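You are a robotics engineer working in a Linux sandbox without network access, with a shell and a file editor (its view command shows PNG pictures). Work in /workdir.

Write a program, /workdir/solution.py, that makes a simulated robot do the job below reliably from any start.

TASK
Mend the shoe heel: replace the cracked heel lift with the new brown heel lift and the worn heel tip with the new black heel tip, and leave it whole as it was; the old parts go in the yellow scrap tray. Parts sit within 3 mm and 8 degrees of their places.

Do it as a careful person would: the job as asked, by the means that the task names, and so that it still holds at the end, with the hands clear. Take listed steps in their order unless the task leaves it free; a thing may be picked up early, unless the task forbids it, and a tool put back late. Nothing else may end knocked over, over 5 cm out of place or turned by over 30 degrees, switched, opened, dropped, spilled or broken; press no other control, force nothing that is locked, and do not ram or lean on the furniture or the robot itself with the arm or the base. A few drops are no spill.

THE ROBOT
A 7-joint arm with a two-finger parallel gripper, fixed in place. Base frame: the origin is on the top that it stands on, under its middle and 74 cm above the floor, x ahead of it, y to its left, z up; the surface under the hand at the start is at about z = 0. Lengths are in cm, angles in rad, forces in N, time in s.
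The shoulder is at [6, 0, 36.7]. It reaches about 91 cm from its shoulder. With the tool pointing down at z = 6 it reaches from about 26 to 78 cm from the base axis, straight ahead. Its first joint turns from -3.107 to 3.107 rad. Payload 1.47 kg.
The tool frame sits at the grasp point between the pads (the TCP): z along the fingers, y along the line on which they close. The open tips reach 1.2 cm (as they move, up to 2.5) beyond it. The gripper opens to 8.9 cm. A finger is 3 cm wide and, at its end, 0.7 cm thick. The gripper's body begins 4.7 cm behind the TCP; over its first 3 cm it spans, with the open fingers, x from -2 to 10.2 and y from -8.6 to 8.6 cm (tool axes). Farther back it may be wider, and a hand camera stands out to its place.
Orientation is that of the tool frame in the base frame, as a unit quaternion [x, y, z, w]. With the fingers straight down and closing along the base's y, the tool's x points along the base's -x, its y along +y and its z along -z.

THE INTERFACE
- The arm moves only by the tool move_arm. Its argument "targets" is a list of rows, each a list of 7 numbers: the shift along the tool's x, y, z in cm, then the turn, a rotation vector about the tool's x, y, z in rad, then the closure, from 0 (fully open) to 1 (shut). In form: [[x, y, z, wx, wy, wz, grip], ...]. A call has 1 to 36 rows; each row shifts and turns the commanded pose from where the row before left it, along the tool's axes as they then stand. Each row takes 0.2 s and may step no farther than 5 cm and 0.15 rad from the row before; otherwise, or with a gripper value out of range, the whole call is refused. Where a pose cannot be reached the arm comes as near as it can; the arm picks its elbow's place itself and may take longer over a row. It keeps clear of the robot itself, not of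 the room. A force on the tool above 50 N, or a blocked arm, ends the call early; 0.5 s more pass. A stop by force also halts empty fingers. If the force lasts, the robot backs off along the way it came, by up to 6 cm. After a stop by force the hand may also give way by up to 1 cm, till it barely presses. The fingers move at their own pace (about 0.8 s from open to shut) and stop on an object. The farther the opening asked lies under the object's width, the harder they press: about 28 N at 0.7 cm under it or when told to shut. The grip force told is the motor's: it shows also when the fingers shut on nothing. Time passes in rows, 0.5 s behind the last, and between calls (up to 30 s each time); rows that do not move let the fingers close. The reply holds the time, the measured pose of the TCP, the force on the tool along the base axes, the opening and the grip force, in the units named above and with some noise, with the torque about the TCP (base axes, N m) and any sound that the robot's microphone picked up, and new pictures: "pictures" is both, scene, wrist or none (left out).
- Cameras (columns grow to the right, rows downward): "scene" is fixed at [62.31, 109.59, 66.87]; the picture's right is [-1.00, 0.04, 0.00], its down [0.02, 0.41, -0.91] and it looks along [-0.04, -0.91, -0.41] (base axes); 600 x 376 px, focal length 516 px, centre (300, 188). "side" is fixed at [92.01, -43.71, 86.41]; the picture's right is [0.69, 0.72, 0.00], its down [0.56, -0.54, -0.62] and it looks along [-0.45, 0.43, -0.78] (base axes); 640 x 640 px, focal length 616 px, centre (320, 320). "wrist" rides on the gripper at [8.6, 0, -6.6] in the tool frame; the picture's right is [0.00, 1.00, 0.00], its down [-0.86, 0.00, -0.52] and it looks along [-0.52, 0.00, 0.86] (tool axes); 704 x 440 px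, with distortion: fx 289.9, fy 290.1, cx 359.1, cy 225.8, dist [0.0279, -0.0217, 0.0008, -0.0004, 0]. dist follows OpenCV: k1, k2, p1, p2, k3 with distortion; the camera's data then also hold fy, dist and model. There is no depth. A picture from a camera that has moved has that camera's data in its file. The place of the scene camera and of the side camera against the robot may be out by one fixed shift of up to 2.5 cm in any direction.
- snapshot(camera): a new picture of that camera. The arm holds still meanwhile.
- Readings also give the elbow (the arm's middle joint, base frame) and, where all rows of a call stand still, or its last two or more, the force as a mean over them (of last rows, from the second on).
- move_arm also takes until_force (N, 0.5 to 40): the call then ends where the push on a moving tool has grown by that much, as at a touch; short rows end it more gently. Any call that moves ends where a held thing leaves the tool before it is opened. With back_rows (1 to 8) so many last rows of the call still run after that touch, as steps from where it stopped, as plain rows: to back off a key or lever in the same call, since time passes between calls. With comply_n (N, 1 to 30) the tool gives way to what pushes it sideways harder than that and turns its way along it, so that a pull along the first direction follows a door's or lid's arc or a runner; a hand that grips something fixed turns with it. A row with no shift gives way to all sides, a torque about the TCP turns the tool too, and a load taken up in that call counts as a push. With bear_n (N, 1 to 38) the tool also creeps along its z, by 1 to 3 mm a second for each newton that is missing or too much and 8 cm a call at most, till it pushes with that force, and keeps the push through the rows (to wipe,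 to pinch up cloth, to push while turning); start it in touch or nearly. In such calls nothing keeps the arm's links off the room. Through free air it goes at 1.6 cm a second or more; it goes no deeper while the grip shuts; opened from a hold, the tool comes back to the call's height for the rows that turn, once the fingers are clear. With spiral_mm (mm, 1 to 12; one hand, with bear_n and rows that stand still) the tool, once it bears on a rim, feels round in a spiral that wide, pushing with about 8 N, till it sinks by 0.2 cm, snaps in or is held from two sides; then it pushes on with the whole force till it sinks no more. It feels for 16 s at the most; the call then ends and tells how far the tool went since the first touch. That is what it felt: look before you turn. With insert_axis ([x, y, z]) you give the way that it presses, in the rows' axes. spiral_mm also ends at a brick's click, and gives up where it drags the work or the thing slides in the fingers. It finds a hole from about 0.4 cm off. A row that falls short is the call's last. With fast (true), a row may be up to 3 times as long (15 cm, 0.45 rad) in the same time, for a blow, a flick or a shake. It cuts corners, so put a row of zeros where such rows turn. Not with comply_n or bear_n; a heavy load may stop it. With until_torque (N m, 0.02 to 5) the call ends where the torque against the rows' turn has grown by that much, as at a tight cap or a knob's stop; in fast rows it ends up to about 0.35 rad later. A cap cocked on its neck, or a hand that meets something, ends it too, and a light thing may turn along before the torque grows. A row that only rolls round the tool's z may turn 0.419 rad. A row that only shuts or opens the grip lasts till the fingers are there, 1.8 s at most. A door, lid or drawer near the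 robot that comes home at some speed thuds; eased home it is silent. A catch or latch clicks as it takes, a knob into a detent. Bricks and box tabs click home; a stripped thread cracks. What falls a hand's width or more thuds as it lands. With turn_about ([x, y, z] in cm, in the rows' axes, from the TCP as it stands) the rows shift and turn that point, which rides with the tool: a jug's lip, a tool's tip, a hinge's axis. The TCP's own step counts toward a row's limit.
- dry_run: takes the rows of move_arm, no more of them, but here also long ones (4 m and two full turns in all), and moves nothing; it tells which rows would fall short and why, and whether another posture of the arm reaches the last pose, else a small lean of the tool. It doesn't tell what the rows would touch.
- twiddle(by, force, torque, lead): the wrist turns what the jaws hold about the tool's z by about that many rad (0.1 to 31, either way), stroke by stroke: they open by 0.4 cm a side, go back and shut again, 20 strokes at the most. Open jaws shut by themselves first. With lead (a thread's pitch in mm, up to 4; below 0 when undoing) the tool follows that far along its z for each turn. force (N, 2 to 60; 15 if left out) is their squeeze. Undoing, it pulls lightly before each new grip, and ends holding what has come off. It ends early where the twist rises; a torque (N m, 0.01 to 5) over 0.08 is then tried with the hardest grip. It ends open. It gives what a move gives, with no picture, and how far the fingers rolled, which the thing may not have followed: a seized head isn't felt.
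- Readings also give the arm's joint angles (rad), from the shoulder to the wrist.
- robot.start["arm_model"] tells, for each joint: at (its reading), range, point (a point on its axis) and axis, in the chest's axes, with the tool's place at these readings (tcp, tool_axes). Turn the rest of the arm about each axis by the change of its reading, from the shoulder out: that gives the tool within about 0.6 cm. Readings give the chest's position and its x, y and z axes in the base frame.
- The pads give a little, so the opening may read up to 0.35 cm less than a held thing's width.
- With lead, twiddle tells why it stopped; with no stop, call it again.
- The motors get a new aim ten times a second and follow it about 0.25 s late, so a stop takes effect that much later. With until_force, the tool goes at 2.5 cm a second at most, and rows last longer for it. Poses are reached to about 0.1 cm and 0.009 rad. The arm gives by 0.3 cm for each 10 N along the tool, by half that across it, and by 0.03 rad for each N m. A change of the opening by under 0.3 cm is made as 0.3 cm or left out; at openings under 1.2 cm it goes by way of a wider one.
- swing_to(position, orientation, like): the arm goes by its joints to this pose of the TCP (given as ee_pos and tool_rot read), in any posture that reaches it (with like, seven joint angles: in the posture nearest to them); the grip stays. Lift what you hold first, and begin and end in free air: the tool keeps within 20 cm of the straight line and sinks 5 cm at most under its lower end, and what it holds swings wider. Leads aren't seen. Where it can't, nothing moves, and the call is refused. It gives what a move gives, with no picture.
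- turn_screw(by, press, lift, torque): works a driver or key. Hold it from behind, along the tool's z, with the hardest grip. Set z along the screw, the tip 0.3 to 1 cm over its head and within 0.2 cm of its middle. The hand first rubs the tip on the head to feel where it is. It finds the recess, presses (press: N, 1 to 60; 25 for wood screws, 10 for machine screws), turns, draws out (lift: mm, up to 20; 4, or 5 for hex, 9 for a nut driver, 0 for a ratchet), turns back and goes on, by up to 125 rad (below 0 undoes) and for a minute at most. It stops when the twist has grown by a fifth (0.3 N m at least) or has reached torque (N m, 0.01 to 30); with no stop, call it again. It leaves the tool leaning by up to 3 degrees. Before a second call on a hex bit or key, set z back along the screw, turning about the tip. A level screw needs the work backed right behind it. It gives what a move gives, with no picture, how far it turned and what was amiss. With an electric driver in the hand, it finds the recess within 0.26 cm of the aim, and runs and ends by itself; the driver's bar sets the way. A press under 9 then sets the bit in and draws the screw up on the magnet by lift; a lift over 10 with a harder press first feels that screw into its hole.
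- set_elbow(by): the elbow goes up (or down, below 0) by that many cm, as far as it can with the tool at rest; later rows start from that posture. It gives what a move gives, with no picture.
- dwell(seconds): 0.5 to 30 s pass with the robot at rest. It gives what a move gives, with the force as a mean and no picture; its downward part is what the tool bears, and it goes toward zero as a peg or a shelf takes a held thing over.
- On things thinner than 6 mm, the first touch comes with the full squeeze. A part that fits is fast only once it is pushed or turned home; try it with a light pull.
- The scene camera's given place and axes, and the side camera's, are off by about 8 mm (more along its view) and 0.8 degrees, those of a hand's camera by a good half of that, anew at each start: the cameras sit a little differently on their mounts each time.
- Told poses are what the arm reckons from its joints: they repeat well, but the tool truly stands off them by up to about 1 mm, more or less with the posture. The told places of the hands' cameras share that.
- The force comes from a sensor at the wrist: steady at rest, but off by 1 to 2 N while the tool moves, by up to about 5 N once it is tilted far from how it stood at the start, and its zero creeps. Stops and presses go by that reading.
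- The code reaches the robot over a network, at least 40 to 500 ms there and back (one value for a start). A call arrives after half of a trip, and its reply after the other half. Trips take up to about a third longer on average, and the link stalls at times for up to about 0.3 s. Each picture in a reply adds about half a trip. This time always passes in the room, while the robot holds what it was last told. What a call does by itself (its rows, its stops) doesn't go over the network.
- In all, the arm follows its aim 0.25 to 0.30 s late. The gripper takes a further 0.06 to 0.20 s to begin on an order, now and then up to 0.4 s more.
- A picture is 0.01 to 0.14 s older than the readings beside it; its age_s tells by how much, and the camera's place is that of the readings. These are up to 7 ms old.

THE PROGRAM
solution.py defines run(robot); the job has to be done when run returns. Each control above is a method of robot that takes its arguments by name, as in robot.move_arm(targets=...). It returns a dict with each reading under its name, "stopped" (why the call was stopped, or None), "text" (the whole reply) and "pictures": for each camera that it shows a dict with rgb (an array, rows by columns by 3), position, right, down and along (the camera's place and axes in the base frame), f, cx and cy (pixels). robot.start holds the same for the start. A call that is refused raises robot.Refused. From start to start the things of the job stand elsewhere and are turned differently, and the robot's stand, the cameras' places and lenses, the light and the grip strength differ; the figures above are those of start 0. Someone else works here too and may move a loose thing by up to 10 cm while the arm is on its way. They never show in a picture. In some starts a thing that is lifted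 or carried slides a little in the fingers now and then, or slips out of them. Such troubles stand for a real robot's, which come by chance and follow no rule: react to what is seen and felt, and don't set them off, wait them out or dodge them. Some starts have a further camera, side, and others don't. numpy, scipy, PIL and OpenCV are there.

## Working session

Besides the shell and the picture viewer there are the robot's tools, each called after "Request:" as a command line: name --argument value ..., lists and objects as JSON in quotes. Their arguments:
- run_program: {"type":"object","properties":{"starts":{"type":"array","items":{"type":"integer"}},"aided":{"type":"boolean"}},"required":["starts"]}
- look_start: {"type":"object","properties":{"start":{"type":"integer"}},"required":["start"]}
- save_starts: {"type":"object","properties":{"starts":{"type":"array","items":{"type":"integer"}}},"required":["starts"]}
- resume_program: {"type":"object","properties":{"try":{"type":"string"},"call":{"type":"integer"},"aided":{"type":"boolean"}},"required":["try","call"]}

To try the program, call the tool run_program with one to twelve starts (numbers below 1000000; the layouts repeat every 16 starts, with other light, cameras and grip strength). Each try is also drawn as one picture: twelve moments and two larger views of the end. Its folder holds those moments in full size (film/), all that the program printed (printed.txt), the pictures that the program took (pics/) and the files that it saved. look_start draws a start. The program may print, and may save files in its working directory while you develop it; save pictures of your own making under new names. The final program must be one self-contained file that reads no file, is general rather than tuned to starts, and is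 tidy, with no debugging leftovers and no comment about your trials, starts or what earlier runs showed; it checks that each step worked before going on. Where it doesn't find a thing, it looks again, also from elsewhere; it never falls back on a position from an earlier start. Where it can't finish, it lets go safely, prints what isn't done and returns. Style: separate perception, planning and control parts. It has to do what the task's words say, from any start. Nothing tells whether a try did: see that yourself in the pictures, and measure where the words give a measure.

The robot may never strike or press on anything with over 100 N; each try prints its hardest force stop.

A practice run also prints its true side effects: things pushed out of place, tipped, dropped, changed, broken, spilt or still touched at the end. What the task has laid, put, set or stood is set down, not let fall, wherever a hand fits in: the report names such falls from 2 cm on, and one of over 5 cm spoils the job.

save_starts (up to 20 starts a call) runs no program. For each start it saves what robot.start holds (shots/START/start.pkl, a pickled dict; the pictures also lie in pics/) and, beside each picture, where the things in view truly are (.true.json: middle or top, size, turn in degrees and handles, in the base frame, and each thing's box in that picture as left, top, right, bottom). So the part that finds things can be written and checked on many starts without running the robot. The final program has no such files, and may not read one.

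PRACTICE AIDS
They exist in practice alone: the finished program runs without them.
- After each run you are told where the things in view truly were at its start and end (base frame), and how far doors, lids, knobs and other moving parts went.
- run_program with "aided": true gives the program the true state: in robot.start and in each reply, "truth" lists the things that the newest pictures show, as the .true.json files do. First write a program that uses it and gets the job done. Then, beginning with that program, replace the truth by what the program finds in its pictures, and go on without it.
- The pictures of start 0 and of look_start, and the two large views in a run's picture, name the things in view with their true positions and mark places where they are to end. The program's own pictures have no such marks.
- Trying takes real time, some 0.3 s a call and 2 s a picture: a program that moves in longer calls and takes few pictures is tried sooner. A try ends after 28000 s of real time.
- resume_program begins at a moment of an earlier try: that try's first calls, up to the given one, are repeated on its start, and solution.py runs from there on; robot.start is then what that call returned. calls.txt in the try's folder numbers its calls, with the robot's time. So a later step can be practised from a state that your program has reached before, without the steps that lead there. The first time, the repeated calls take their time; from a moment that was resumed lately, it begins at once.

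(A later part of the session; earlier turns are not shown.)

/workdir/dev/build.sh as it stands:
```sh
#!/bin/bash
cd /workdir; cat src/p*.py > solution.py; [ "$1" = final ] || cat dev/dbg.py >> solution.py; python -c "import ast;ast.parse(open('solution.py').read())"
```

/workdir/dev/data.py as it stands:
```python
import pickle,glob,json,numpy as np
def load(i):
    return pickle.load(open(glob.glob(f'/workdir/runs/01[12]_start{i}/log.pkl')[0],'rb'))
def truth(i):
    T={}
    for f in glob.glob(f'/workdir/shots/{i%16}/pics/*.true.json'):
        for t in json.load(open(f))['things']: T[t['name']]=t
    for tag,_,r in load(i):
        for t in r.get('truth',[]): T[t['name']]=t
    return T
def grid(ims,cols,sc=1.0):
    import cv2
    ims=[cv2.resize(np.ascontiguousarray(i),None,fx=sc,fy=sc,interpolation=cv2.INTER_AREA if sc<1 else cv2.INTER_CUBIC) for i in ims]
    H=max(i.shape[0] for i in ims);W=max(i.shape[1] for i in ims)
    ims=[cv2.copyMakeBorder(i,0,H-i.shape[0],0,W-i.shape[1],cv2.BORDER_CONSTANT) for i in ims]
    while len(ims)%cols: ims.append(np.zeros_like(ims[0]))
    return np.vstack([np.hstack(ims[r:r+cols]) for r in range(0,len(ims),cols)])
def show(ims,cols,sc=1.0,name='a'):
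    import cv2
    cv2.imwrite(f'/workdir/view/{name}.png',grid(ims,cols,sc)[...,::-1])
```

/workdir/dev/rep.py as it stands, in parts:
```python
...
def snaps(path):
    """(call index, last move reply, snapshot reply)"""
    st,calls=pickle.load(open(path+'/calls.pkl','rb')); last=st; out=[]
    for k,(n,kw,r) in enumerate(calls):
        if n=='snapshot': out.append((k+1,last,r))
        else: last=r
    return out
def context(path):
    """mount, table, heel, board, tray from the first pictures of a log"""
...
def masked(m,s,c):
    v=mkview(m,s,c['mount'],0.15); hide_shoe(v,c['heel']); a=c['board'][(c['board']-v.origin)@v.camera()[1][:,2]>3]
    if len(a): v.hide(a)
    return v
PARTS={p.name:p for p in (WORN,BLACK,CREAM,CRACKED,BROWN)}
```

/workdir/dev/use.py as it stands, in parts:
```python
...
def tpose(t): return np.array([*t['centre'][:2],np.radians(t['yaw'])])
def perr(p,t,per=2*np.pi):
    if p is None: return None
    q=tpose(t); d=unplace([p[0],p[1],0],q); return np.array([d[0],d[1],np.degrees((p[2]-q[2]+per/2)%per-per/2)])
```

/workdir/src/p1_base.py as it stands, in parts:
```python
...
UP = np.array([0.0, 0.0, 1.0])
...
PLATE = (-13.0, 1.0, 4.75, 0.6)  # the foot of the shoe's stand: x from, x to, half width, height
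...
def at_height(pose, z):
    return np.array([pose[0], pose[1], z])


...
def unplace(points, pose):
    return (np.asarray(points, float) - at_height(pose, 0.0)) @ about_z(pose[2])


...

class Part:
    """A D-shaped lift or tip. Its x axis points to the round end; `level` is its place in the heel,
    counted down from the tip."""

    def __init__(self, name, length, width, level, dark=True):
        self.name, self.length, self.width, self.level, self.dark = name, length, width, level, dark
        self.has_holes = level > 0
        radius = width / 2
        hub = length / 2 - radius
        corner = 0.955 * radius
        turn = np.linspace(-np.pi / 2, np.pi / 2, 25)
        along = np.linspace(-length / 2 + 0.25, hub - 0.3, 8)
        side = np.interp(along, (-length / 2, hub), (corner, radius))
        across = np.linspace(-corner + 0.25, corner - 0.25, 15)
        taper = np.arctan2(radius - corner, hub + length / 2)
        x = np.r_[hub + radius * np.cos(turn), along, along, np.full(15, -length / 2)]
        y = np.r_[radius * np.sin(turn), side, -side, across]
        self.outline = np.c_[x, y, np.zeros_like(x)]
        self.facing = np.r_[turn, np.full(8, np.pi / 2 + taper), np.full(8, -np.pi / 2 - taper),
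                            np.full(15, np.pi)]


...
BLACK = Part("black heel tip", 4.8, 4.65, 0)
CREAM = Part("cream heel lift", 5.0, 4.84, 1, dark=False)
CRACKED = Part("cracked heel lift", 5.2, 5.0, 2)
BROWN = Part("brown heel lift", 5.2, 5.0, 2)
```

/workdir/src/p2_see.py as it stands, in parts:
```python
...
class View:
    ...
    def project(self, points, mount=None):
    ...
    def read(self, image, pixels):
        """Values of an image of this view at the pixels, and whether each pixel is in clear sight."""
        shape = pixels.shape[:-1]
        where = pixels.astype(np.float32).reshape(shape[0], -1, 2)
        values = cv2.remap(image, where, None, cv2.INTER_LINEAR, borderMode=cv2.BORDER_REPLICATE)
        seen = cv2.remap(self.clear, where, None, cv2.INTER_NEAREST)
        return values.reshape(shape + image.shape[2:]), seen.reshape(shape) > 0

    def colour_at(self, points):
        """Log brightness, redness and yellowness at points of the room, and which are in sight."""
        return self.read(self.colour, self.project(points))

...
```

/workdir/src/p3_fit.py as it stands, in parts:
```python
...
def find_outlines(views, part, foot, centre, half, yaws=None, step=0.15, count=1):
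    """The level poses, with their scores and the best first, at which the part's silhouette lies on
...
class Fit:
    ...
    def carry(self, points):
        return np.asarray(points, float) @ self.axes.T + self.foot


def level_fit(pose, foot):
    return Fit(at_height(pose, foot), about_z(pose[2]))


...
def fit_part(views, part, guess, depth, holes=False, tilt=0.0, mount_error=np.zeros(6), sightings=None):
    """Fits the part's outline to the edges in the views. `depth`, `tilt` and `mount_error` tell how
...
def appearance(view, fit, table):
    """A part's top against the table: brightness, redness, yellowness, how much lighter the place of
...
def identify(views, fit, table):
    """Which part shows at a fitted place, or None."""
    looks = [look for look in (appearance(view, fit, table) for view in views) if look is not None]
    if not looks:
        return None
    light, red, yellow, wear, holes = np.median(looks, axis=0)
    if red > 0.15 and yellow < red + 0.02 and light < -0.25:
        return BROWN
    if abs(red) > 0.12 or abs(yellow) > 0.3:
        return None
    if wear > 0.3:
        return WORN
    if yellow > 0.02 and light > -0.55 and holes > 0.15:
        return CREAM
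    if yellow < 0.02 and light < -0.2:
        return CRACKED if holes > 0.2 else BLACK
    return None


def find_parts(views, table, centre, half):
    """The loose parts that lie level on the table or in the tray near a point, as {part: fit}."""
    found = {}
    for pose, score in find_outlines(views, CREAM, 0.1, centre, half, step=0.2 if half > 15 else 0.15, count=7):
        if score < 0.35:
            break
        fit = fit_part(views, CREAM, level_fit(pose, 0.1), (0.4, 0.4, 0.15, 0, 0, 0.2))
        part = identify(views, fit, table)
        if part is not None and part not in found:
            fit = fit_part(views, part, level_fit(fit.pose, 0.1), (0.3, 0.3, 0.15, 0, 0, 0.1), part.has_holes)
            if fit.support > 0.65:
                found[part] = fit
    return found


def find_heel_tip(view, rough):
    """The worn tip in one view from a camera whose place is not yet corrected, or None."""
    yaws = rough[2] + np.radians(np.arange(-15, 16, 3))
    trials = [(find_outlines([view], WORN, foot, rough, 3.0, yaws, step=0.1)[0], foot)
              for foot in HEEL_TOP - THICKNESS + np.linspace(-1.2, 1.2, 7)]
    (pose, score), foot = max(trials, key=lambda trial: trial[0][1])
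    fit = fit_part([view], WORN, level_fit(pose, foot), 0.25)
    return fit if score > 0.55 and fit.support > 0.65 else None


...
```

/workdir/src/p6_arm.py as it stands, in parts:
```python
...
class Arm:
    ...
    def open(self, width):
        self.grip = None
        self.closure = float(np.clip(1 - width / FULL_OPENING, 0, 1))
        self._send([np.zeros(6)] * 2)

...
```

```bash
cd /workdir && cat src/p7_job.py dev/dbg.py dev/use.py dev/rep.py dev/t15.py
```

```text
# ==================================================================================================
# The job
# ==================================================================================================

def with_margin(points, margin):
    return np.c_[points, np.full(len(points), margin)]


class Repair:
    """What is known of the table, and the steps of the repair."""

    def __init__(self, robot):
        self.robot = robot
        self.arm = Arm(robot)
        self.table = None               # colour of the table top
        self.bare = None                # map of where the table top is free
        self.board = np.zeros((0, 3))   # points on the leaflet
        self.tray = self.heel = None    # level poses
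        self.top = HEEL_TOP
        self.on_heel = [CRACKED, CREAM, WORN]
        self.loose = {}                 # part: where it was last seen

    def steps(self):
        return [("find the shoe and the tray", self.get_bearings),
                ("put the worn heel tip in the tray", lambda: self.transfer(WORN, self.scrap)),
                ("lay the cream heel lift aside", lambda: self.transfer(CREAM, self.park)),
                ("put the cracked heel lift in the tray", lambda: self.transfer(CRACKED, self.scrap)),
                ("fit the brown heel lift", lambda: self.transfer(BROWN, self.seat)),
                ("put the cream heel lift back", lambda: self.transfer(CREAM, self.seat)),
                ("fit the black heel tip", lambda: self.transfer(BLACK, self.seat)),
                ("press the tip home", self.press_home),
                ("check the heel and the tray", self.inspect)]

    # ---- Getting to know the table ---------------------------------------------------------------

    def get_bearings(self):
        views = self.survey()
        self.measure_heel()
        self.board = find_board(views, self.heel)
        for view in views:
            self.mask(view)
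        self.tray = find_tray(views, self.table, self.tray, 3.0)[0]
        self.bare = bare_table(views, self.table, self.tray)
        self.loose = find_parts(views, self.table, (self.tray[:2] + self.heel[:2]) / 2, 32.0)

    def views_of(self, centre):
        views = []
        for hand in survey_poses(centre):
            self.arm.move(hand)
            views.append(self.arm.look())
        return views

    def survey(self):
        """Finds the tray and the shoe, wherever the first pictures point and then all round."""
        pictures = self.robot.start["pictures"]
        hints = [tray_hints(View(pictures[name])) for name in ("side", "wrist", "scene") if name in pictures]
        places = [hint[0] for hint in hints if hint] + [50 * heading(a) for a in (0.0, -0.7, -1.4, 0.7, 1.4)]
        self.arm.open(FULL_OPENING)
        self.arm.rise(SURVEY_HEIGHT)
        for centre in places:
            views = self.views_of(centre)
            self.table = table_colour(views, centre)
            self.tray = find_tray(views, self.table, centre, 25.0)[0]
            if self.tray is None:
                continue
            if np.hypot(*(self.tray[:2] - centre[:2])) > 10:
                views += self.views_of(self.tray)
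            self.heel = find_shoe(views, self.table, self.tray, 30.0)[0]
            if self.heel is not None:
                return views
        raise Stuck("the shoe and the tray are not to be seen")

    def measure_heel(self):
        """Fixes the heel's pose, and the hand camera's true place with it, from views all round."""
        views, sightings = [], []
        self.arm.move(within_reach(Hand(at_height(self.heel, SURVEY_HEIGHT - 5), self.heel[2] + np.pi)))
        for turn, back, height in ((0.0, 0.0, 23.0), (1.3, 1.0, 18.5), (-1.3, 1.0, 18.5), (0.0, -3.0, 20.0),
                                   (0.0, 0.7, 18.0), (0.7, 0.0, 21.0), (-0.7, 0.0, 21.0), (0.0, -1.0, 26.0)):
            yaw = self.heel[2] + np.pi + turn
            self.arm.move(within_reach(Hand(at_height(self.heel, height) + back * heading(yaw), yaw)))
            view = self.arm.look()
            sighting = find_heel_tip(view, self.heel)
            if sighting is not None:
                views.append(view)
                sightings.append(sighting)
                self.heel = np.mean([self.heel, self.heel + wrap(sighting.pose - self.heel)], axis=0)
            if len(views) == 5:
                break
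        if len(views) < 3:
            raise Stuck("the heel tip is not to be made out")
        self.heel = calibrate(views, sightings, self.top).pose
        self.top = self.feel_heel()
        fit = calibrate(views, sightings, self.top)
        if fit.support < 0.6:
            raise Stuck("the views of the heel do not agree")
        self.heel = fit.pose

    def feel_heel(self):
        height = self.arm.touch(at_height(self.heel, self.top), self.heel[2] + np.pi)
        if height is None:
            raise Stuck("the top of the heel is not where it is seen")
        return height

    def seat_of(self, part):
        return level_fit(self.heel, self.top - THICKNESS * (part.level + 1))

    def mask(self, view):
        """Marks what the shoe, the leaflet and a held part hide in a view."""
        hide_shoe(view, self.heel)
        ahead = self.board[(self.board - view.origin) @ view.camera()[1][:, 2] > 3.0]
        if len(ahead):
            view.hide(ahead)
        if self.arm.grip:
            outline = 1.1 * self.arm.grip.part.outline
            view.hide(self.arm.grip.fit(self.arm.tcp, self.arm.axes).carry(np.r_[outline, outline + THICKNESS * UP]))
        return view

    def obstacles(self, besides):
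        return np.concatenate([with_margin(shoe_points(self.heel), 0.2), with_margin(tray_points(self.tray), 0.4),
                               with_margin(self.board, 1.5)]
                              + [with_margin(part_points(part, fit), 0.2)
                                 for part, fit in self.loose.items() if part is not besides])

    def in_tray(self, fit):
        return bool(np.all(np.abs(unplace(fit.foot, self.tray)[:2]) < TRAY_HALF - 1.5))

    # ---- Looking again ---------------------------------------------------------------------------

    def scan(self, point, height, turn=0.0):
        """Looks down on a point and notes the loose parts seen there."""
        self.arm.travel(viewing_pose(point, self.heel, height, turn))
        view = self.mask(self.arm.look())
        seen = find_parts([view], self.table, point, 0.6 * height)
        self.loose.update(seen)
        return view, seen

    def locate(self, part):
        """Finds a loose part: where it was last seen, then from higher up, then all over the table."""
        self.arm.rise()
        self.arm.open(FULL_OPENING)
        last = self.loose.pop(part, None)
        looks = [] if last is None else [(last.foot, TRAVEL_HEIGHT, 0.0), (last.foot, 28.0, 1.5), (last.foot, 28.0, -1.5)]
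        looks += [(place([x, y, 0.0], self.heel), 30.0, 0.0)
                  for x, y in ((-8, -8), (8, -4), (24, -4), (24, 14), (8, 12), (-8, 10), (-24, 8), (-24, -6))]
        for point, height, turn in looks:
            if part in self.scan(point, height, turn)[1]:
                if height == TRAVEL_HEIGHT or part in self.scan(self.loose[part].foot, TRAVEL_HEIGHT)[1]:
                    return self.loose[part]
        raise Stuck(f"the {part.name} is not to be found")

    def locate_tray(self):
        """Looks at the tray from above, from other sides too if it is not plain to see."""
        for height, turn in ((TRAVEL_HEIGHT + 3, 0.0), (30.0, 1.2), (SURVEY_HEIGHT, -1.2), (SURVEY_HEIGHT, 2.4)):
            hand = viewing_pose(self.tray, self.heel, height, turn)
            self.arm.travel(Hand(hand.tcp, hand.yaw, self.arm.hand.lean))
            view = self.mask(self.arm.look())
            pose = find_tray([view], self.table, self.tray, 14.0)[0]
            if pose is not None:
                pose[2] = self.tray[2] + wrap(2 * (pose[2] - self.tray[2])) / 2
                for part, fit in self.loose.items():
                    if self.in_tray(fit):
                        self.loose[part] = Fit(place(unplace(fit.foot, self.tray), pose),
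                                               about_z(pose[2] - self.tray[2]) @ fit.axes)
                self.tray = pose
                return view
        raise Stuck("the tray is not to be found")

    def view_heel(self):
        """The part that shows on top of the heel, where the stack should end."""
        expected = self.seat_of(self.on_heel[-1])
        self.arm.travel(Hand(at_height(self.heel, TRAVEL_HEIGHT), self.heel[2] + np.pi))
        view = self.arm.look()
        return view, find_near(view, self.on_heel[-1], expected, 0.8, 0.05, False)

    # ---- Taking hold -----------------------------------------------------------------------------

    def transfer(self, part, deliver):
        """Takes a part from wherever it is and delivers it; starts over if it is lost on the way."""
        for _ in range(6):
            try:
                if part in self.on_heel:
                    self.take_off(part)
                else:
                    self.pick_up(part, deliver == self.seat)
                if deliver(part):
                    return
            except Dropped:
                print(f"the {part.name} slipped out of the fingers")
                self.loose[part] = level_fit(self.arm.grip.fit(self.arm.tcp, self.arm.axes).pose, 0.0)
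                self.arm.open(part.width + 1.5)
        raise Stuck(f"the {part.name} could not be brought to its place")

    def take_off(self, part):
        """Draws the top part of the heel off its pins."""
        arm, seat = self.arm, self.seat_of(part)
        hand = square_grasp(part, seat)
        arm.rise(self.top + 3.5)
        arm.open(hand.opening)
        view, fit = self.view_heel()
        if not arm.travel(hand):
            raise Stuck(f"the fingers do not get round the {part.name}")
        arm.shut()
        if abs(arm.opening - part.width + 0.1) > 0.45:
            raise Stuck(f"the fingers do not close on the {part.name}")
        arm.hold(Grip.of(part, seat, arm.tcp, arm.axes, True))
        if not arm.strain(1, 44.0, "pop"):
            raise Stuck(f"the {part.name} does not come off")
        self.on_heel.remove(part)
        arm.move(hand.raised_to(self.top + 3.2), step=0.4)
        arm.rise()

    def pick_up(self, part, want_square):
        """Picks up a loose part; if it cannot be gripped as needed, lays it on free table first."""
        arm = self.arm
        for _ in range(8):
            fit = self.locate(part)
            hand, square = plan_grasp(part, fit, self.obstacles(part), want_square)
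            if hand is None:
                raise Stuck(f"the hand does not fit in where the {part.name} lies")
            if not self.pinch(part, fit, hand, square):
                continue
            if square or not want_square:
                return
            self.park(part)
        raise Stuck(f"the {part.name} could not be gripped")

    def pinch(self, part, fit, hand, square):
        """Closes the fingers on a loose part and lifts it. False if it is not there any more."""
        arm = self.arm
        arm.open(hand.opening)
        if not arm.travel(hand.backed(3.0)):
            return False
        again = find_near(arm.look(), part, fit, 1.0, 0.05, part.has_holes)
        if again.support < 0.55 or np.abs(wrap(again.pose - fit.pose)).max() > 0.7:
            return False
        floor = TRAY_FLOOR if self.in_tray(fit) else 0.0
        hand = Hand(hand.tcp + (again.foot - fit.foot) * (1, 1, 0) + (floor - fit.foot[2]) * UP,
                    hand.yaw + wrap(again.pose[2] - fit.pose[2]), hand.lean, hand.opening)
        if not arm.move(hand.backed(0.3), step=0.4, guard=5.0) or not arm.lower(1.2, guard=3.0):
            return False
        touched = arm.hand.tip_height(arm.opening)
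        if abs(touched - floor) > 0.4:
            return False
        arm.shift((touched + TIP_GAP - arm.hand.tip_height(hand.opening - 1.1)) * UP)
        arm.shut()
        if not part.width - 0.8 < arm.opening < hand.opening - 0.3:
            arm.open(hand.opening)
            return False
        arm.hold(Grip.of(part, level_fit(again.pose, touched), arm.tcp, arm.axes, square))
        del self.loose[part]
        arm.move(arm.hand.backed(2.0), step=0.5)
        arm.rise()
        return True

    # ---- Putting down ----------------------------------------------------------------------------

    def set_down(self, hand, floor):
        """Lowers the held part until it rests, and lets go. False if something is in the way."""
        arm, part = self.arm, self.arm.grip.part
        if not (arm.travel(hand.backed(1.5)) and arm.lower(2.3, guard=3.0)):
            arm.rise()
            return False
        fit = arm.grip.fit(arm.tcp, arm.axes)
        self.loose[part] = level_fit(fit.pose, floor)
        arm.open(arm.opening + 1.1)
        arm.move(arm.hand.backed(2.0), step=0.5)
        arm.rise()
        return True

    def park(self, part):
        arm = self.arm
        for _ in range(3):
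            hand = plan_parking(arm.grip, arm.hand, self.bare, self.obstacles(part), self.heel)
            if hand is not None and self.set_down(hand, 0.0):
                return True
        raise Stuck(f"there is no free place for the {part.name}")

    def scrap(self, part):
        arm = self.arm
        for _ in range(3):
            self.locate_tray()
            contents = [fit for fit in self.loose.values() if self.in_tray(fit)]
            hand = plan_scrapping(arm.grip, arm.hand, self.tray, self.obstacles(part), contents)
            if hand is not None and self.set_down(hand, TRAY_FLOOR):
                fit = self.locate(part)
                return self.in_tray(fit)
        raise Stuck(f"the {part.name} cannot be laid in the tray")

    def seat(self, part):
        """Lowers the held part over the pins until it lies on the heel."""
        arm, seat = self.arm, self.seat_of(part)
        arm.travel(arm.grip.hand_for(self.heel, self.top + 2.5, 0.0, arm.opening))
        seen = find_near(arm.look(), part, arm.grip.fit(arm.tcp, arm.axes), 1.0, 0.05, part.has_holes)
        arm.grip = Grip.of(part, seen, arm.tcp, arm.axes, True)
        for offset in ((0, 0), (0.25, 0), (-0.25, 0), (0, 0.25), (0, -0.25), (0.5, 0), (-0.5, 0)):
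            pose = [*place([*offset, 0.0], self.heel)[:2], self.heel[2]]
            arm.move(arm.grip.hand_for(pose, self.top + 0.2, 0.0, arm.opening), step=0.5, guard=8.0)
            arm.lower(self.top - seat.foot[2] + 0.9, guard=8.0)
            if arm.grip.fit(arm.tcp, arm.axes).foot[2] - seat.foot[2] < (0.6 if part.has_holes else 0.3):
                self.on_heel.append(part)
                arm.open(part.width + 1.3)
                arm.rise()
                view, fit = self.view_heel()
                return True
            arm.move(arm.hand.raised_to(arm.grip.hand_for(pose, self.top + 0.2, 0.0, 0.0).tcp[2]), step=0.5)
        raise Stuck(f"the {part.name} does not go onto the pins")

    def press_home(self):
        arm = self.arm
        self.feel_heel()
        snapped = arm.strain(-1, 43.0, "snap")
        arm.rise(self.top + 4.0)
        height = self.feel_heel()
        arm.rise()
        if not snapped and height > self.top + 0.1:
            raise Stuck("the tip does not snap home")

    def inspect(self):
        self.arm.open(FULL_OPENING)
        self.view_heel()
        self.locate_tray()

    def withdraw(self):
        """Lays down whatever is held, and takes the hand clear."""
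        arm = self.arm
        try:
            if arm.grip:
                arm.rise()
                self.park(arm.grip.part)
        except (Stuck, Dropped):
            pass
        arm.open(min(arm.opening + 1.2, FULL_OPENING))
        arm.rise(SURVEY_HEIGHT - 6)


def run(robot):
    repair = Repair(robot)
    steps = repair.steps()
    try:
        while steps:
            steps[0][1]()
            steps.pop(0)
        print("The heel is mended.")
    except (Stuck, robot.Refused) as trouble:
        print(f"Stopped: {trouble}. Not done: {'; '.join(name for name, _ in steps)}.")
    repair.withdraw()

# ---- development wrapper ----
import pickle as _pk, traceback as _tb, time as _tm
_run=run
class _Rec:
    def __init__(s,robot):
        s._r=robot; s.start=robot.start; s.Refused=robot.Refused; s.calls=[]; s.T={}; s.notes=[]; s.last=robot.start
    def __getattr__(s,n):
        f=getattr(s._r,n)
        def g(**k):
            r=f(**k); s.calls.append((n,k,r))
            if 'ee_pos' in r: s.last=r
            for t in r.get('truth',[]) if n=='snapshot' else []: s.T[t['name']]=t
            return r
        return g
def _f(x):
    if isinstance(x,Part): return x.name.split()[0]
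    if isinstance(x,Fit): return f"Fit({np.round(x.foot,2)} {np.degrees(x.pose[2]):.1f} s{x.support:.2f} v{x.in_sight:.2f})"
    if isinstance(x,Hand): return f"Hand({np.round(x.tcp,2)} {np.degrees(x.yaw):.0f} {np.degrees(x.lean):.0f})"
    if isinstance(x,View): return 'view'
    if isinstance(x,dict): return '{'+', '.join(_f(k)+':'+_f(v) for k,v in x.items())+'}'
    if isinstance(x,(tuple,list)): return '('+', '.join(map(_f,x))+')' if len(x)<5 else '[..]'
    if isinstance(x,np.ndarray): return str(np.round(x,2)) if x.size<8 else 'arr'
    if isinstance(x,(float,np.floating)): return f'{x:.2f}'
    if callable(x): return x.__name__
    return str(x) if isinstance(x,(str,int,bool,np.bool_,type(None))) else ''
def run(robot):
    rec=_Rec(robot); depth=[0]; undo=[]
    def note(t): rec.notes.append(f"[{len(rec.calls)} t{rec.last['time']:.0f}] "+' '*depth[0]+t)
    def trace(owner,name,show=True):
        f=owner[name] if isinstance(owner,dict) else getattr(owner,name)
        def g(*a,**k):
            if show: note(name+' '+' '.join(map(_f,a))[:150])
            depth[0]+=1
            try: r=f(*a,**k)
            except Exception as e: depth[0]-=1; note(f'{name} raised {e!r}'); raise
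            depth[0]-=1
            if r is not None or not show:
                t=''
                if name in('find_near',):
                    T=rec.T.get(a[1].name); t=f" {_f(a[1])} exp {_f(a[2])}"+(f" truth {T['centre']} {T['yaw']} {T['tilt']}" if T else '')
                if name in('lower','strain'): t=f" tcp {rec.last['ee_pos']} F {rec.last['wrist_force']}"
                note(f'{name} -> {_f(r)}{t}')
            return r
        g.__name__=name; undo.append((owner,name,f))
        if isinstance(owner,dict): owner[name]=g
        else: setattr(owner,name,g)
    for n,f in list(vars(Repair).items()):
        if callable(f) and n not in('__init__','steps','mask','obstacles','in_tray','seat_of','views_of','scan'): trace(Repair,n)
    for n in ('lower','strain','touch'): trace(Arm,n,False)
    for n in ('find_near','find_parts','find_tray','find_shoe','calibrate','plan_grasp'): trace(globals(),n,False)
    try: _run(rec)
    except Exception: note(_tb.format_exc()); print(_tb.format_exc()[-600:])
    for o,n,f in undo:
        if isinstance(o,dict): o[n]=f
        else: setattr(o,n,f)
    if not globals().get('REPLAY'):
        _pk.dump((robot.start,rec.calls),open('calls.pkl','wb')); open('notes.txt','w').write('\n'.join(rec.notes)+'\n')
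    else: robot.notes=rec.notes
    print('calls',len(rec.calls),'time',rec.last['time'])
import sys,glob,pickle,time
sys.path.insert(0,'/workdir/dev')
from data import *
for f in sorted(glob.glob('/workdir/src/p*.py')): exec(compile(open(f).read(),f,'exec'))
np.set_printoptions(precision=2,suppress=True,linewidth=200)
def mkview(m,s,mount,margin=0.5):
    v=View(s['pictures']['wrist'],mount); v.tcp=np.array(m['ee_pos']); v.axes=Rotation.from_quat(m['tool_rot']).as_matrix(); v.opening=m['opening']
    v.hide_fingers(v.tcp,v.axes,v.opening,margin); return v
def tpose(t): return np.array([*t['centre'][:2],np.radians(t['yaw'])])
def perr(p,t,per=2*np.pi):
    if p is None: return None
    q=tpose(t); d=unplace([p[0],p[1],0],q); return np.array([d[0],d[1],np.degrees((p[2]-q[2]+per/2)%per-per/2)])
from use import *
import os
class Refused(Exception): pass
class End(Exception): pass
class Replay:
    Refused=Refused
    def __init__(s,path): s.start,s.calls=pickle.load(open(path+'/calls.pkl','rb')); s.k=0
    def __getattr__(s,n):
        def g(**k):
            if s.k>=len(s.calls) or s.calls[s.k][0]!=n: raise End(f'diverged at {s.k}')
            s.k+=1; return s.calls[s.k-1][2]
        return g
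def snaps(path):
    """(call index, last move reply, snapshot reply)"""
    st,calls=pickle.load(open(path+'/calls.pkl','rb')); last=st; out=[]
    for k,(n,kw,r) in enumerate(calls):
        if n=='snapshot': out.append((k+1,last,r))
        else: last=r
    return out
def context(path):
    """mount, table, heel, board, tray from the first pictures of a log"""
    f=path+'/ctx.pkl'
    if os.path.exists(f): return pickle.load(open(f,'rb'))
    S=snaps(path); mount=np.zeros(6); V=[mkview(m,s,mount) for k,m,s in S[:4]]
    c=np.mean([v.tcp for v in V],0); tab=table_colour(V,c); tray=find_tray(V,tab,c,25)[0]; heel=find_shoe(V,tab,tray,30)[0]
    H=[(v,find_heel_tip(v,heel)) for v in (mkview(m,s,mount) for k,m,s in S[4:9])]; H=[h for h in H if h[1]]
    heel=calibrate([h[0] for h in H],[h[1] for h in H],13.2).pose
    ctx=dict(mount=mount,table=tab,heel=heel,board=find_board(V,heel),tray=tray); pickle.dump(ctx,open(f,'wb')); return ctx
def masked(m,s,c):
    v=mkview(m,s,c['mount'],0.15); hide_shoe(v,c['heel']); a=c['board'][(c['board']-v.origin)@v.camera()[1][:,2]>3]
    if len(a): v.hide(a)
    return v
PARTS={p.name:p for p in (WORN,BLACK,CREAM,CRACKED,BROWN)}
from rep import *; from t5 import draw
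from multiprocessing import Pool
cv2.setNumThreads(1)
def work(path):
    c=context(path); rows=[]
    for k,m,s in snaps(path)[9:]:
        if m['ee_pos'][2]<18.5 or m['opening']<8: continue
        v=masked(m,s,c); T=[t for t in s['truth'] if t['name'] in PARTS and t['centre'][2]<1.2]
        for tp in (BROWN,CREAM):
          for pose,sc in find_outlines([v],tp,0.1,m['ee_pos'],0.6*m['ee_pos'][2],count=5):
            if sc<0.35: break
            f=fit_part([v],tp,level_fit(pose,0.1),0.2); p=identify([v],f,c['table'])
            if p is None or p.dark!=tp.dark: 
                continue
            g=fit_part([v],p,level_fit(f.pose,0.1),0.15,p.has_holes)
            t=[t for t in T if np.hypot(*perr(g.pose,t)[:2])<1.5]
            rows.append(dict(path=path[-11:],k=k,id=p.name,true=t[0]['name'] if t else None,sc=sc,sup=g.support,vis=g.in_sight,err=np.r_[perr(g.pose,t[0]),g.foot[2]-t[0]['centre'][2]+0.5] if t else None,im=draw(v,p,g,p.has_holes,45,2)))
    return rows
if __name__=='__main__':
    rows=sum(Pool(2).map(work,sorted(glob.glob('/workdir/runs/'+sys.argv[1]))),[]); pickle.dump(rows,open('det.pkl','wb'))
    for n in PARTS:
        R=[r for r in rows if r['true']==n==r['id']]; F=[r for r in rows if r['id']==n and r['true']!=n]
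        if R: print(n,len(R),'\n',np.percentile([[r['sc'],r['sup'],*np.abs(r['err'])] for r in R],[0,5,50,95,100],axis=0).T.round(2).tolist())
        print('  false',len(F),sorted([(round(r['sup'],2),round(r['sc'],2),r['true'] and r['true'][:5]) for r in F],key=lambda x:-x[0])[:6])
    bad=sorted([r for r in rows if r['true']==r['id']],key=lambda r:r['sup'])[:9]+sorted([r for r in rows if r['true']!=r['id']],key=lambda r:-r['sup'])[:9]
    show([r['im'] for r in bad],9,1,'a')
```

```bash
cd /workdir && python - <<'E'
import re
s=open('src/p3_fit.py').read()
a=s.index('def find_parts('); b=s.index('def find_heel_tip(')
s=s[:a]+'''def find_parts(views, table, centre, half, foot=0.15):
    """The loose parts that lie level near a point, at about the height `foot`, as {part: fit}."""
    step = 0.2 if half > 15 else 0.15
    candidates = [(score, shape, pose) for shape in (BROWN, CREAM)
                  for pose, score in find_outlines(views, shape, foot, centre, half, step=step, count=6)]
    found = {}
    for score, shape, pose in sorted(candidates, key=lambda candidate: -candidate[0]):
        if score < 0.45 or any(np.hypot(*(fit.foot[:2] - pose[:2])) < 3.0 for fit in found.values()):
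            continue
        fit = fit_part(views, shape, level_fit(pose, foot), 0.2)
        part = identify(views, fit, table)
        if part is not None and part not in found:
            fit = fit_part(views, part, level_fit(fit.pose, foot), 0.15, part.has_holes)
            if fit.support > 0.5:
                found[part] = fit
    return found


'''+s[b:]
s=s.replace('''    if yellow < 0.02 and light < -0.2:
        return CRACKED if holes > 0.2 else BLACK
''','''    if yellow < 0.02 and light < -0.05 and holes > 0.2:
        return CRACKED
    if yellow < 0.02 and light < -0.6:
        return BLACK
''')
open('src/p3_fit.py','w').write(s)
E
cat > dev/t16.py <<'E'
from rep import *
from multiprocessing import Pool
cv2.setNumThreads(1)
def chk(found,T,tag):
    out=[]
    for p,f in found.items():
        t=[t for t in T if t['name']==p.name]
        e=perr(f.pose,t[0]) if t else None
        if e is None or np.hypot(*e[:2])>0.5 or abs(e[2])>6: out.append(f'{tag} FALSE {p.name} {f.foot} sup {f.support:.2f} err {e}')
    return out
def work(path):
    c=context(path); S=snaps(path); out=[]; n=0
    V=[masked(m,s,c) for k,m,s in S[:4]]
    T={t['name']:t for k,m,s in S[:4] for t in s['truth']}
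    t0=time.time(); found=find_parts(V,c['table'],(c['tray'][:2]+c['heel'][:2])/2,32.0)
    out.append(f'{path[-11:]} survey {time.time()-t0:.1f}s '+' '.join(f"{p.name[:5]} {perr(f.pose,T[p.name])} {f.support:.2f}" for p,f in found.items()))
    for k,m,s in S[9:]:
        if m['ee_pos'][2]<18.5 or m['opening']<8: continue
        v=masked(m,s,c); T=[t for t in s['truth'] if t['name'] in PARTS and t['centre'][2]<1.2]
        half=0.6*m['ee_pos'][2]
        found=find_parts([v],c['table'],m['ee_pos'],half); n+=len(found)
        out+=chk(found,T,f'   {k}')
        for t in T:
            p=PARTS[t['name']]
            if p not in found and np.abs(np.array(t['centre'][:2])-m['ee_pos'][:2]).max()<half-1:
                f=level_fit(tpose(t),t['centre'][2]-0.45); vis=v.colour_at(f.carry(p.outline+0.9*UP))[1].mean()
                if vis>0.85: out.append(f"   {k} MISS {p.name} vis {vis:.2f} z {m['ee_pos'][2]:.0f} app {appearance(v,f,c['table'])} sc {[round(find_outlines([v],sh,0.15,f.foot,0.6)[0][1],2) for sh in (BROWN,CREAM)]}")
    out.append(f'   found {n}')
    return out
if __name__=='__main__':
    for o in Pool(2).imap(work,sorted(glob.glob('/workdir/runs/'+sys.argv[1]))): print('\n'.join(o),flush=True)
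E
cd dev && time python t16.py '014*'
```

```text
014_start17 survey 1.7s brown [ 0.41  0.07 -0.34] 0.73 black [0.08 0.49 0.78] 0.74
   found 0
014_start18 survey 1.3s black [ 0.05 -0.32  1.71] 0.87 brown [-0.08 -0.35 -0.01] 0.99
   139 FALSE black heel tip [55.72 20.4   0.18] sup 0.66 err [ -0.16  -0.46 -89.5 ]
   found 12
014_start19 survey 1.8s brown [-0.05 -0.09  0.52] 0.86 black [-0.1   0.13 -0.17] 0.79
   found 0
014_start21 survey 1.4s brown [-0.16 -0.07  0.46] 0.90 black [-0.25  0.02 -0.47] 0.90
   138 FALSE black heel tip [68.25  1.98  0.12] sup 0.73 err [-0.34  0.12 91.27]
   143 MISS cracked heel lift vis 1.00 z 30 app [-0.34  0.02 -0.01 -0.02  0.49] sc [0.28, 0.7]
   found 33
014_start22 survey 1.3s brown [ 0.02 -0.03  0.59] 0.89 black [-0.12 -0.    1.01] 0.99
   found 0
014_start23 survey 1.6s black [-0.09 -0.06  0.64] 0.88
   96 FALSE black heel tip [ 56.02 -42.31   0.11] sup 0.57 err [-28.47 -18.19  27.85]
   109 FALSE black heel tip [ 56.02 -42.29   0.15] sup 0.52 err [-28.46 -18.2   28.07]
   117 FALSE black heel tip [ 56.   -42.49   0.16] sup 0.55 err [-28.64 -18.12 117.4 ]
   125 FALSE black heel tip [ 56.03 -42.31   0.1 ] sup 0.61 err [-28.48 -18.2   27.72]
   172 FALSE black heel tip [ 52.29 -46.22   0.15] sup 0.60 err [-31.12 -13.48  27.8 ]
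   176 FALSE black heel tip [ 52.14 -45.96   0.16] sup 0.63 err [-30.83 -13.41  27.91]
   191 FALSE black heel tip [ 52.19 -46.13   0.16] sup 0.62 err [-31.   -13.41  27.63]
   found 42
014_start24 survey 1.8s black [0.02 0.07 0.59] 1.00 brown [0.02 0.02 0.13] 0.90
   found 0
014_start25 survey 1.6s brown [ 0.02  0.04 -0.68] 0.93 black [-0.07  0.02 -0.09] 0.92
   found 0
014_start27 survey 1.3s brown [ 0.03 -0.06  0.32] 0.95 black [0.07 0.05 0.42] 0.95
   found 31
014_start29 survey 1.5s black [ 0.15  0.08 -1.02] 0.95 brown [ 0.03 -0.05  0.34] 0.94
   found 1
014_start30 survey 1.5s brown [-0.14  0.02  0.42] 0.83 black [ 0.15  0.01 -0.4 ] 0.89
   97 FALSE black heel tip [77.04 -6.94  0.15] sup 0.62 err [-13.57 -38.99 155.26]
   116 FALSE black heel tip [45.58 19.78  0.13] sup 0.55 err [  0.1   -0.05 -88.09]
   found 8
014_start31 survey 1.6s black [ 0.04  0.2  -0.09] 0.99 brown [ 0.19 -0.08  0.99] 0.92
   found 0
real	0m21.385s
user	0m41.351s
sys	0m0.805s
```

```bash
cd /workdir/dev && cat t5.py | head -30; cat data.py; cat > t17.py <<'E'
from rep import *; from t5 import draw
ims=[]
for st,kk in ((18,139),(21,138),(21,143),(23,96),(23,172),(30,97),(30,116)):
    path=f'/workdir/runs/014_start{st}'; c=context(path)
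    k,m,s=[x for x in snaps(path) if x[0]==kk][0]; v=masked(m,s,c)
    found=find_parts([v],c['table'],m['ee_pos'],0.6*m['ee_pos'][2])
    im=v.rgb.copy(); im[v.clear==0]=im[v.clear==0]//2+np.array([60,0,0],np.uint8)
    for p,f in found.items():
        for q in v.project(f.carry(p.outline+0.9*UP)): cv2.circle(im,tuple(np.round(q).astype(int).tolist()),1,(0,255,0),-1)
    print(st,kk,[(sh.name[:5],[(p.round(1).tolist(),round(sc,2)) for p,sc in find_outlines([v],sh,0.15,m['ee_pos'],0.6*m['ee_pos'][2],count=3)]) for sh in (BROWN,BLACK)])
    ims.append(im)
show(ims[:6],2,1,'a')
E
python t17.py
```

```text
from use import *
def draw(v,part,fit,holes=False,half=70,k=3):
    uv=Outline(v,part,fit,None,0.1,holes).pixels; c=np.clip(uv.mean(0).astype(int),half,[704-half,440-half])
    im=v.rgb.copy(); im[v.clear==0]=im[v.clear==0]//2+np.array([0,0,60],np.uint8)
    im=cv2.resize(im[c[1]-half:c[1]+half,c[0]-half:c[0]+half],None,fx=k,fy=k,interpolation=cv2.INTER_CUBIC)
    for q in (uv-c+half+0.5)*k-0.5: cv2.circle(im,(int(round(q[0])),int(round(q[1]))),1,(0,255,0),-1)
    return im
if __name__=='__main__':
  M={}
  for i in range(16):
    L=load(i); T=truth(i); mount=np.zeros(6); W=T['worn heel tip']; tr=np.array(T['yellow scrap tray']['centre'])
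    V=[mkview(m,s,mount) for t,m,s in L if t=='survey']; tab=table_colour(V,tr); q,s2=find_shoe(V,tab,tr,28)
    H=[mkview(m,s,mount) for t,m,s in L if t=='heel']
    t0=time.time()
    single=[find_outlines([v],WORN,12.3,q,2.5,q[2]+np.radians(np.arange(-12,13,3)),0.1,2) for v in H]
    print(i,*[(perr(f[0][0],W).round(1).tolist(),round(f[0][1],2),round(f[1][1],2)) for f in single])
import pickle,glob,json,numpy as np
def load(i):
    return pickle.load(open(glob.glob(f'/workdir/runs/01[12]_start{i}/log.pkl')[0],'rb'))
def truth(i):
    T={}
    for f in glob.glob(f'/workdir/shots/{i%16}/pics/*.true.json'):
        for t in json.load(open(f))['things']: T[t['name']]=t
    for tag,_,r in load(i):
        for t in r.get('truth',[]): T[t['name']]=t
    return T
def grid(ims,cols,sc=1.0):
    import cv2
    ims=[cv2.resize(np.ascontiguousarray(i),None,fx=sc,fy=sc,interpolation=cv2.INTER_AREA if sc<1 else cv2.INTER_CUBIC) for i in ims]
    H=max(i.shape[0] for i in ims);W=max(i.shape[1] for i in ims)
    ims=[cv2.copyMakeBorder(i,0,H-i.shape[0],0,W-i.shape[1],cv2.BORDER_CONSTANT) for i in ims]
    while len(ims)%cols: ims.append(np.zeros_like(ims[0]))
    return np.vstack([np.hstack(ims[r:r+cols]) for r in range(0,len(ims),cols)])
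def show(ims,cols,sc=1.0,name='a'):
    import cv2
    cv2.imwrite(f'/workdir/view/{name}.png',grid(ims,cols,sc)[...,::-1])
18 139 [('brown', [([55.0, 20.4, 4.3], 0.48), ([44.4, 11.9, 2.7], 0.38), ([55.0, 3.2, 2.0], 0.27)]), ('black', [([55.0, 20.4, 4.3], 0.5), ([44.4, 12.0, 2.6], 0.32), ([54.7, 2.9, 2.0], 0.27)])]
21 138 [('brown', [([53.5, -0.1, 0.3], 0.67), ([60.0, 24.3, 0.8], 0.43), ([67.4, 2.3, 2.1], 0.43)]), ('black', [([53.5, -0.1, 0.3], 0.71), ([63.6, 20.1, 0.8], 0.52), ([59.5, 24.0, 2.5], 0.45)])]
21 143 [('brown', [([53.7, 0.2, 0.3], 0.62), ([52.2, 5.3, 5.6], 0.4), ([63.9, -7.6, 0.8], 0.37)]), ('black', [([53.7, 0.2, 0.3], 0.59), ([52.2, 5.3, 5.6], 0.42), ([49.9, -10.1, 5.2], 0.39)])]
23 96 [('brown', [([56.9, -35.2, 4.8], 0.5), ([55.8, -42.2, 2.4], 0.49), ([65.4, -30.1, 0.8], 0.44)]), ('black', [([56.0, -42.2, 2.4], 0.51), ([57.4, -34.9, 5.0], 0.46), ([65.2, -30.5, 5.5], 0.41)])]
23 172 [('brown', [([52.5, -45.9, 0.8], 0.38), ([36.5, -43.4, 1.0], 0.32), ([34.5, -40.1, 4.8], 0.3)]), ('black', [([52.2, -46.2, 2.4], 0.4), ([36.2, -43.8, 5.4], 0.35), ([34.5, -39.9, 0.9], 0.31)])]
30 97 [('brown', [([77.9, 3.7, 4.2], 0.8), ([76.9, -6.5, 2.4], 0.51), ([80.3, 11.5, 2.4], 0.41)]), ('black', [([77.9, 3.7, 4.2], 0.66), ([77.2, -7.1, 4.1], 0.59), ([84.1, 7.5, 0.8], 0.41)])]
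30 116 [('brown', [([58.2, 17.6, 4.2], 0.78), ([63.2, 27.8, 2.4], 0.46), ([46.3, 19.4, 5.8], 0.45)]), ('black', [([58.2, 17.6, 4.2], 0.65), ([46.3, 19.6, 5.9], 0.47), ([63.4, 27.5, 2.4], 0.46)])]
```

View /workdir/view/a.png

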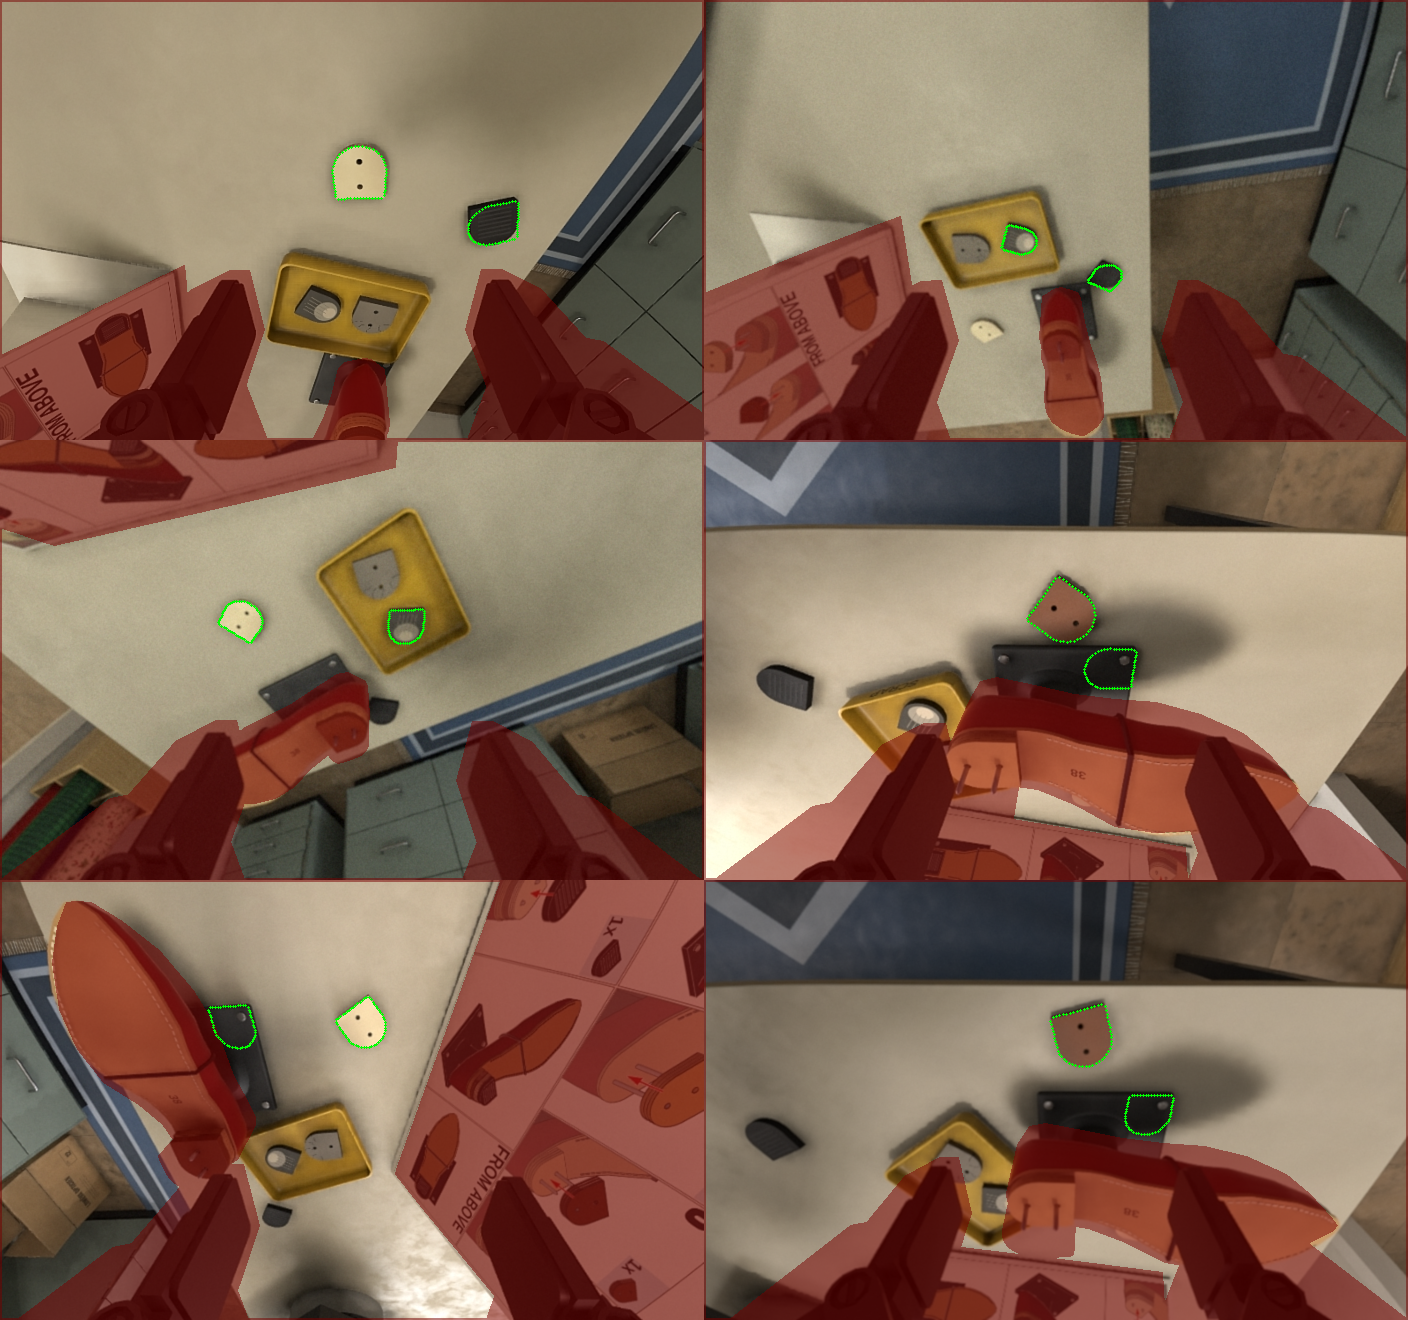

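```bash
cd /workdir && python - <<'E'
s=open('src/p3_fit.py').read()
a=s.index('def find_parts('); b=s.index('def find_heel_tip(')
s=s[:a]+'''def find_parts(views, table, heel, centre, half):
    """The loose parts that lie level on the table or in the tray near a point, as {part: fit}."""
    step, foot = 0.2 if half > 15 else 0.15, 0.15
    candidates = [(score, shape, pose) for shape in (BROWN, CREAM)
                  for pose, score in find_outlines(views, shape, foot, centre, half + 1.5, step=step, count=6)
                  if np.abs(pose[:2] - centre[:2]).max() < half and score > (0.65 if on_plate(pose, heel) else 0.45)]
    found = {}
    for _, shape, pose in sorted(candidates, key=lambda candidate: -candidate[0]):
        if any(np.hypot(*(fit.foot[:2] - pose[:2])) < 3.0 for fit in found.values()):
            continue
        fit = fit_part(views, shape, level_fit(pose, foot), 0.2)
        part = identify(views, fit, table)
        if part is not None and part not in found:
            fit = fit_part(views, part, level_fit(fit.pose, foot), 0.15, part.has_holes)
            if fit.support > 0.55:
                found[part] = fit
    return found


'''+s[b:]
open('src/p3_fit.py','w').write(s)
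s=open('src/p1_base.py').read()
s=s.replace('''class Part:
''','''def on_plate(point, heel):
    x, y, _ = unplace(at_height(point, 0.0), heel)
    return PLATE[0] < x < PLATE[1] and abs(y) < PLATE[2]


class Part:
''')
s=s.replace('CRACKED = Part("cracked heel lift", 5.2, 5.0, 2)','CRACKED = Part("cracked heel lift", 5.2, 5.0, 2, dark=False)')
open('src/p1_base.py','w').write(s)
s=open('src/p7_job.py').read()
s=s.replace('find_parts(views, self.table, (self','find_parts(views, self.table, self.heel, (self').replace('find_parts([view], self.table, point','find_parts([view], self.table, self.heel, point')
open('src/p7_job.py','w').write(s)
E
cd dev; sed -i "s/find_parts(V,c\['table'\],/find_parts(V,c['table'],c['heel'],/; s/find_parts(\[v\],c\['table'\],/find_parts([v],c['table'],c['heel'],/" t16.py t17.py; time python t16.py '014*'; ./build.sh
```

```text
014_start17 survey 1.7s brown [ 0.41  0.07 -0.34] 0.73 black [0.08 0.49 0.78] 0.74
   found 0
014_start18 survey 1.5s black [ 0.05 -0.32  1.71] 0.87 brown [-0.08 -0.35 -0.01] 0.99
   found 11
014_start19 survey 1.5s brown [-0.05 -0.09  0.52] 0.86 black [-0.1   0.13 -0.17] 0.79
   found 0
014_start21 survey 1.4s brown [-0.16 -0.07  0.46] 0.90 black [-0.25  0.02 -0.47] 0.90
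   found 32
014_start22 survey 1.5s brown [ 0.02 -0.03  0.59] 0.89 black [-0.12 -0.    1.01] 0.99
   found 0
014_start23 survey 1.6s black [-0.09 -0.06  0.64] 0.88
   found 32
014_start24 survey 1.7s black [0.02 0.07 0.59] 1.00 brown [0.02 0.02 0.13] 0.90
   found 0
014_start25 survey 1.5s brown [ 0.02  0.04 -0.68] 0.93 black [-0.07  0.02 -0.09] 0.92
   found 0
014_start27 survey 1.4s brown [ 0.03 -0.06  0.32] 0.95 black [0.07 0.05 0.42] 0.95
   found 24
014_start29 survey 1.4s black [ 0.15  0.08 -1.02] 0.95 brown [ 0.03 -0.05  0.34] 0.94
   found 1
014_start30 survey 1.6s brown [-0.14  0.02  0.42] 0.83 black [ 0.15  0.01 -0.4 ] 0.89
   found 6
014_start31 survey 1.4s black [ 0.04  0.2  -0.09] 0.99 brown [ 0.19 -0.08  0.99] 0.92
   found 0
real	0m20.542s
user	0m39.687s
sys	0m0.704s
```

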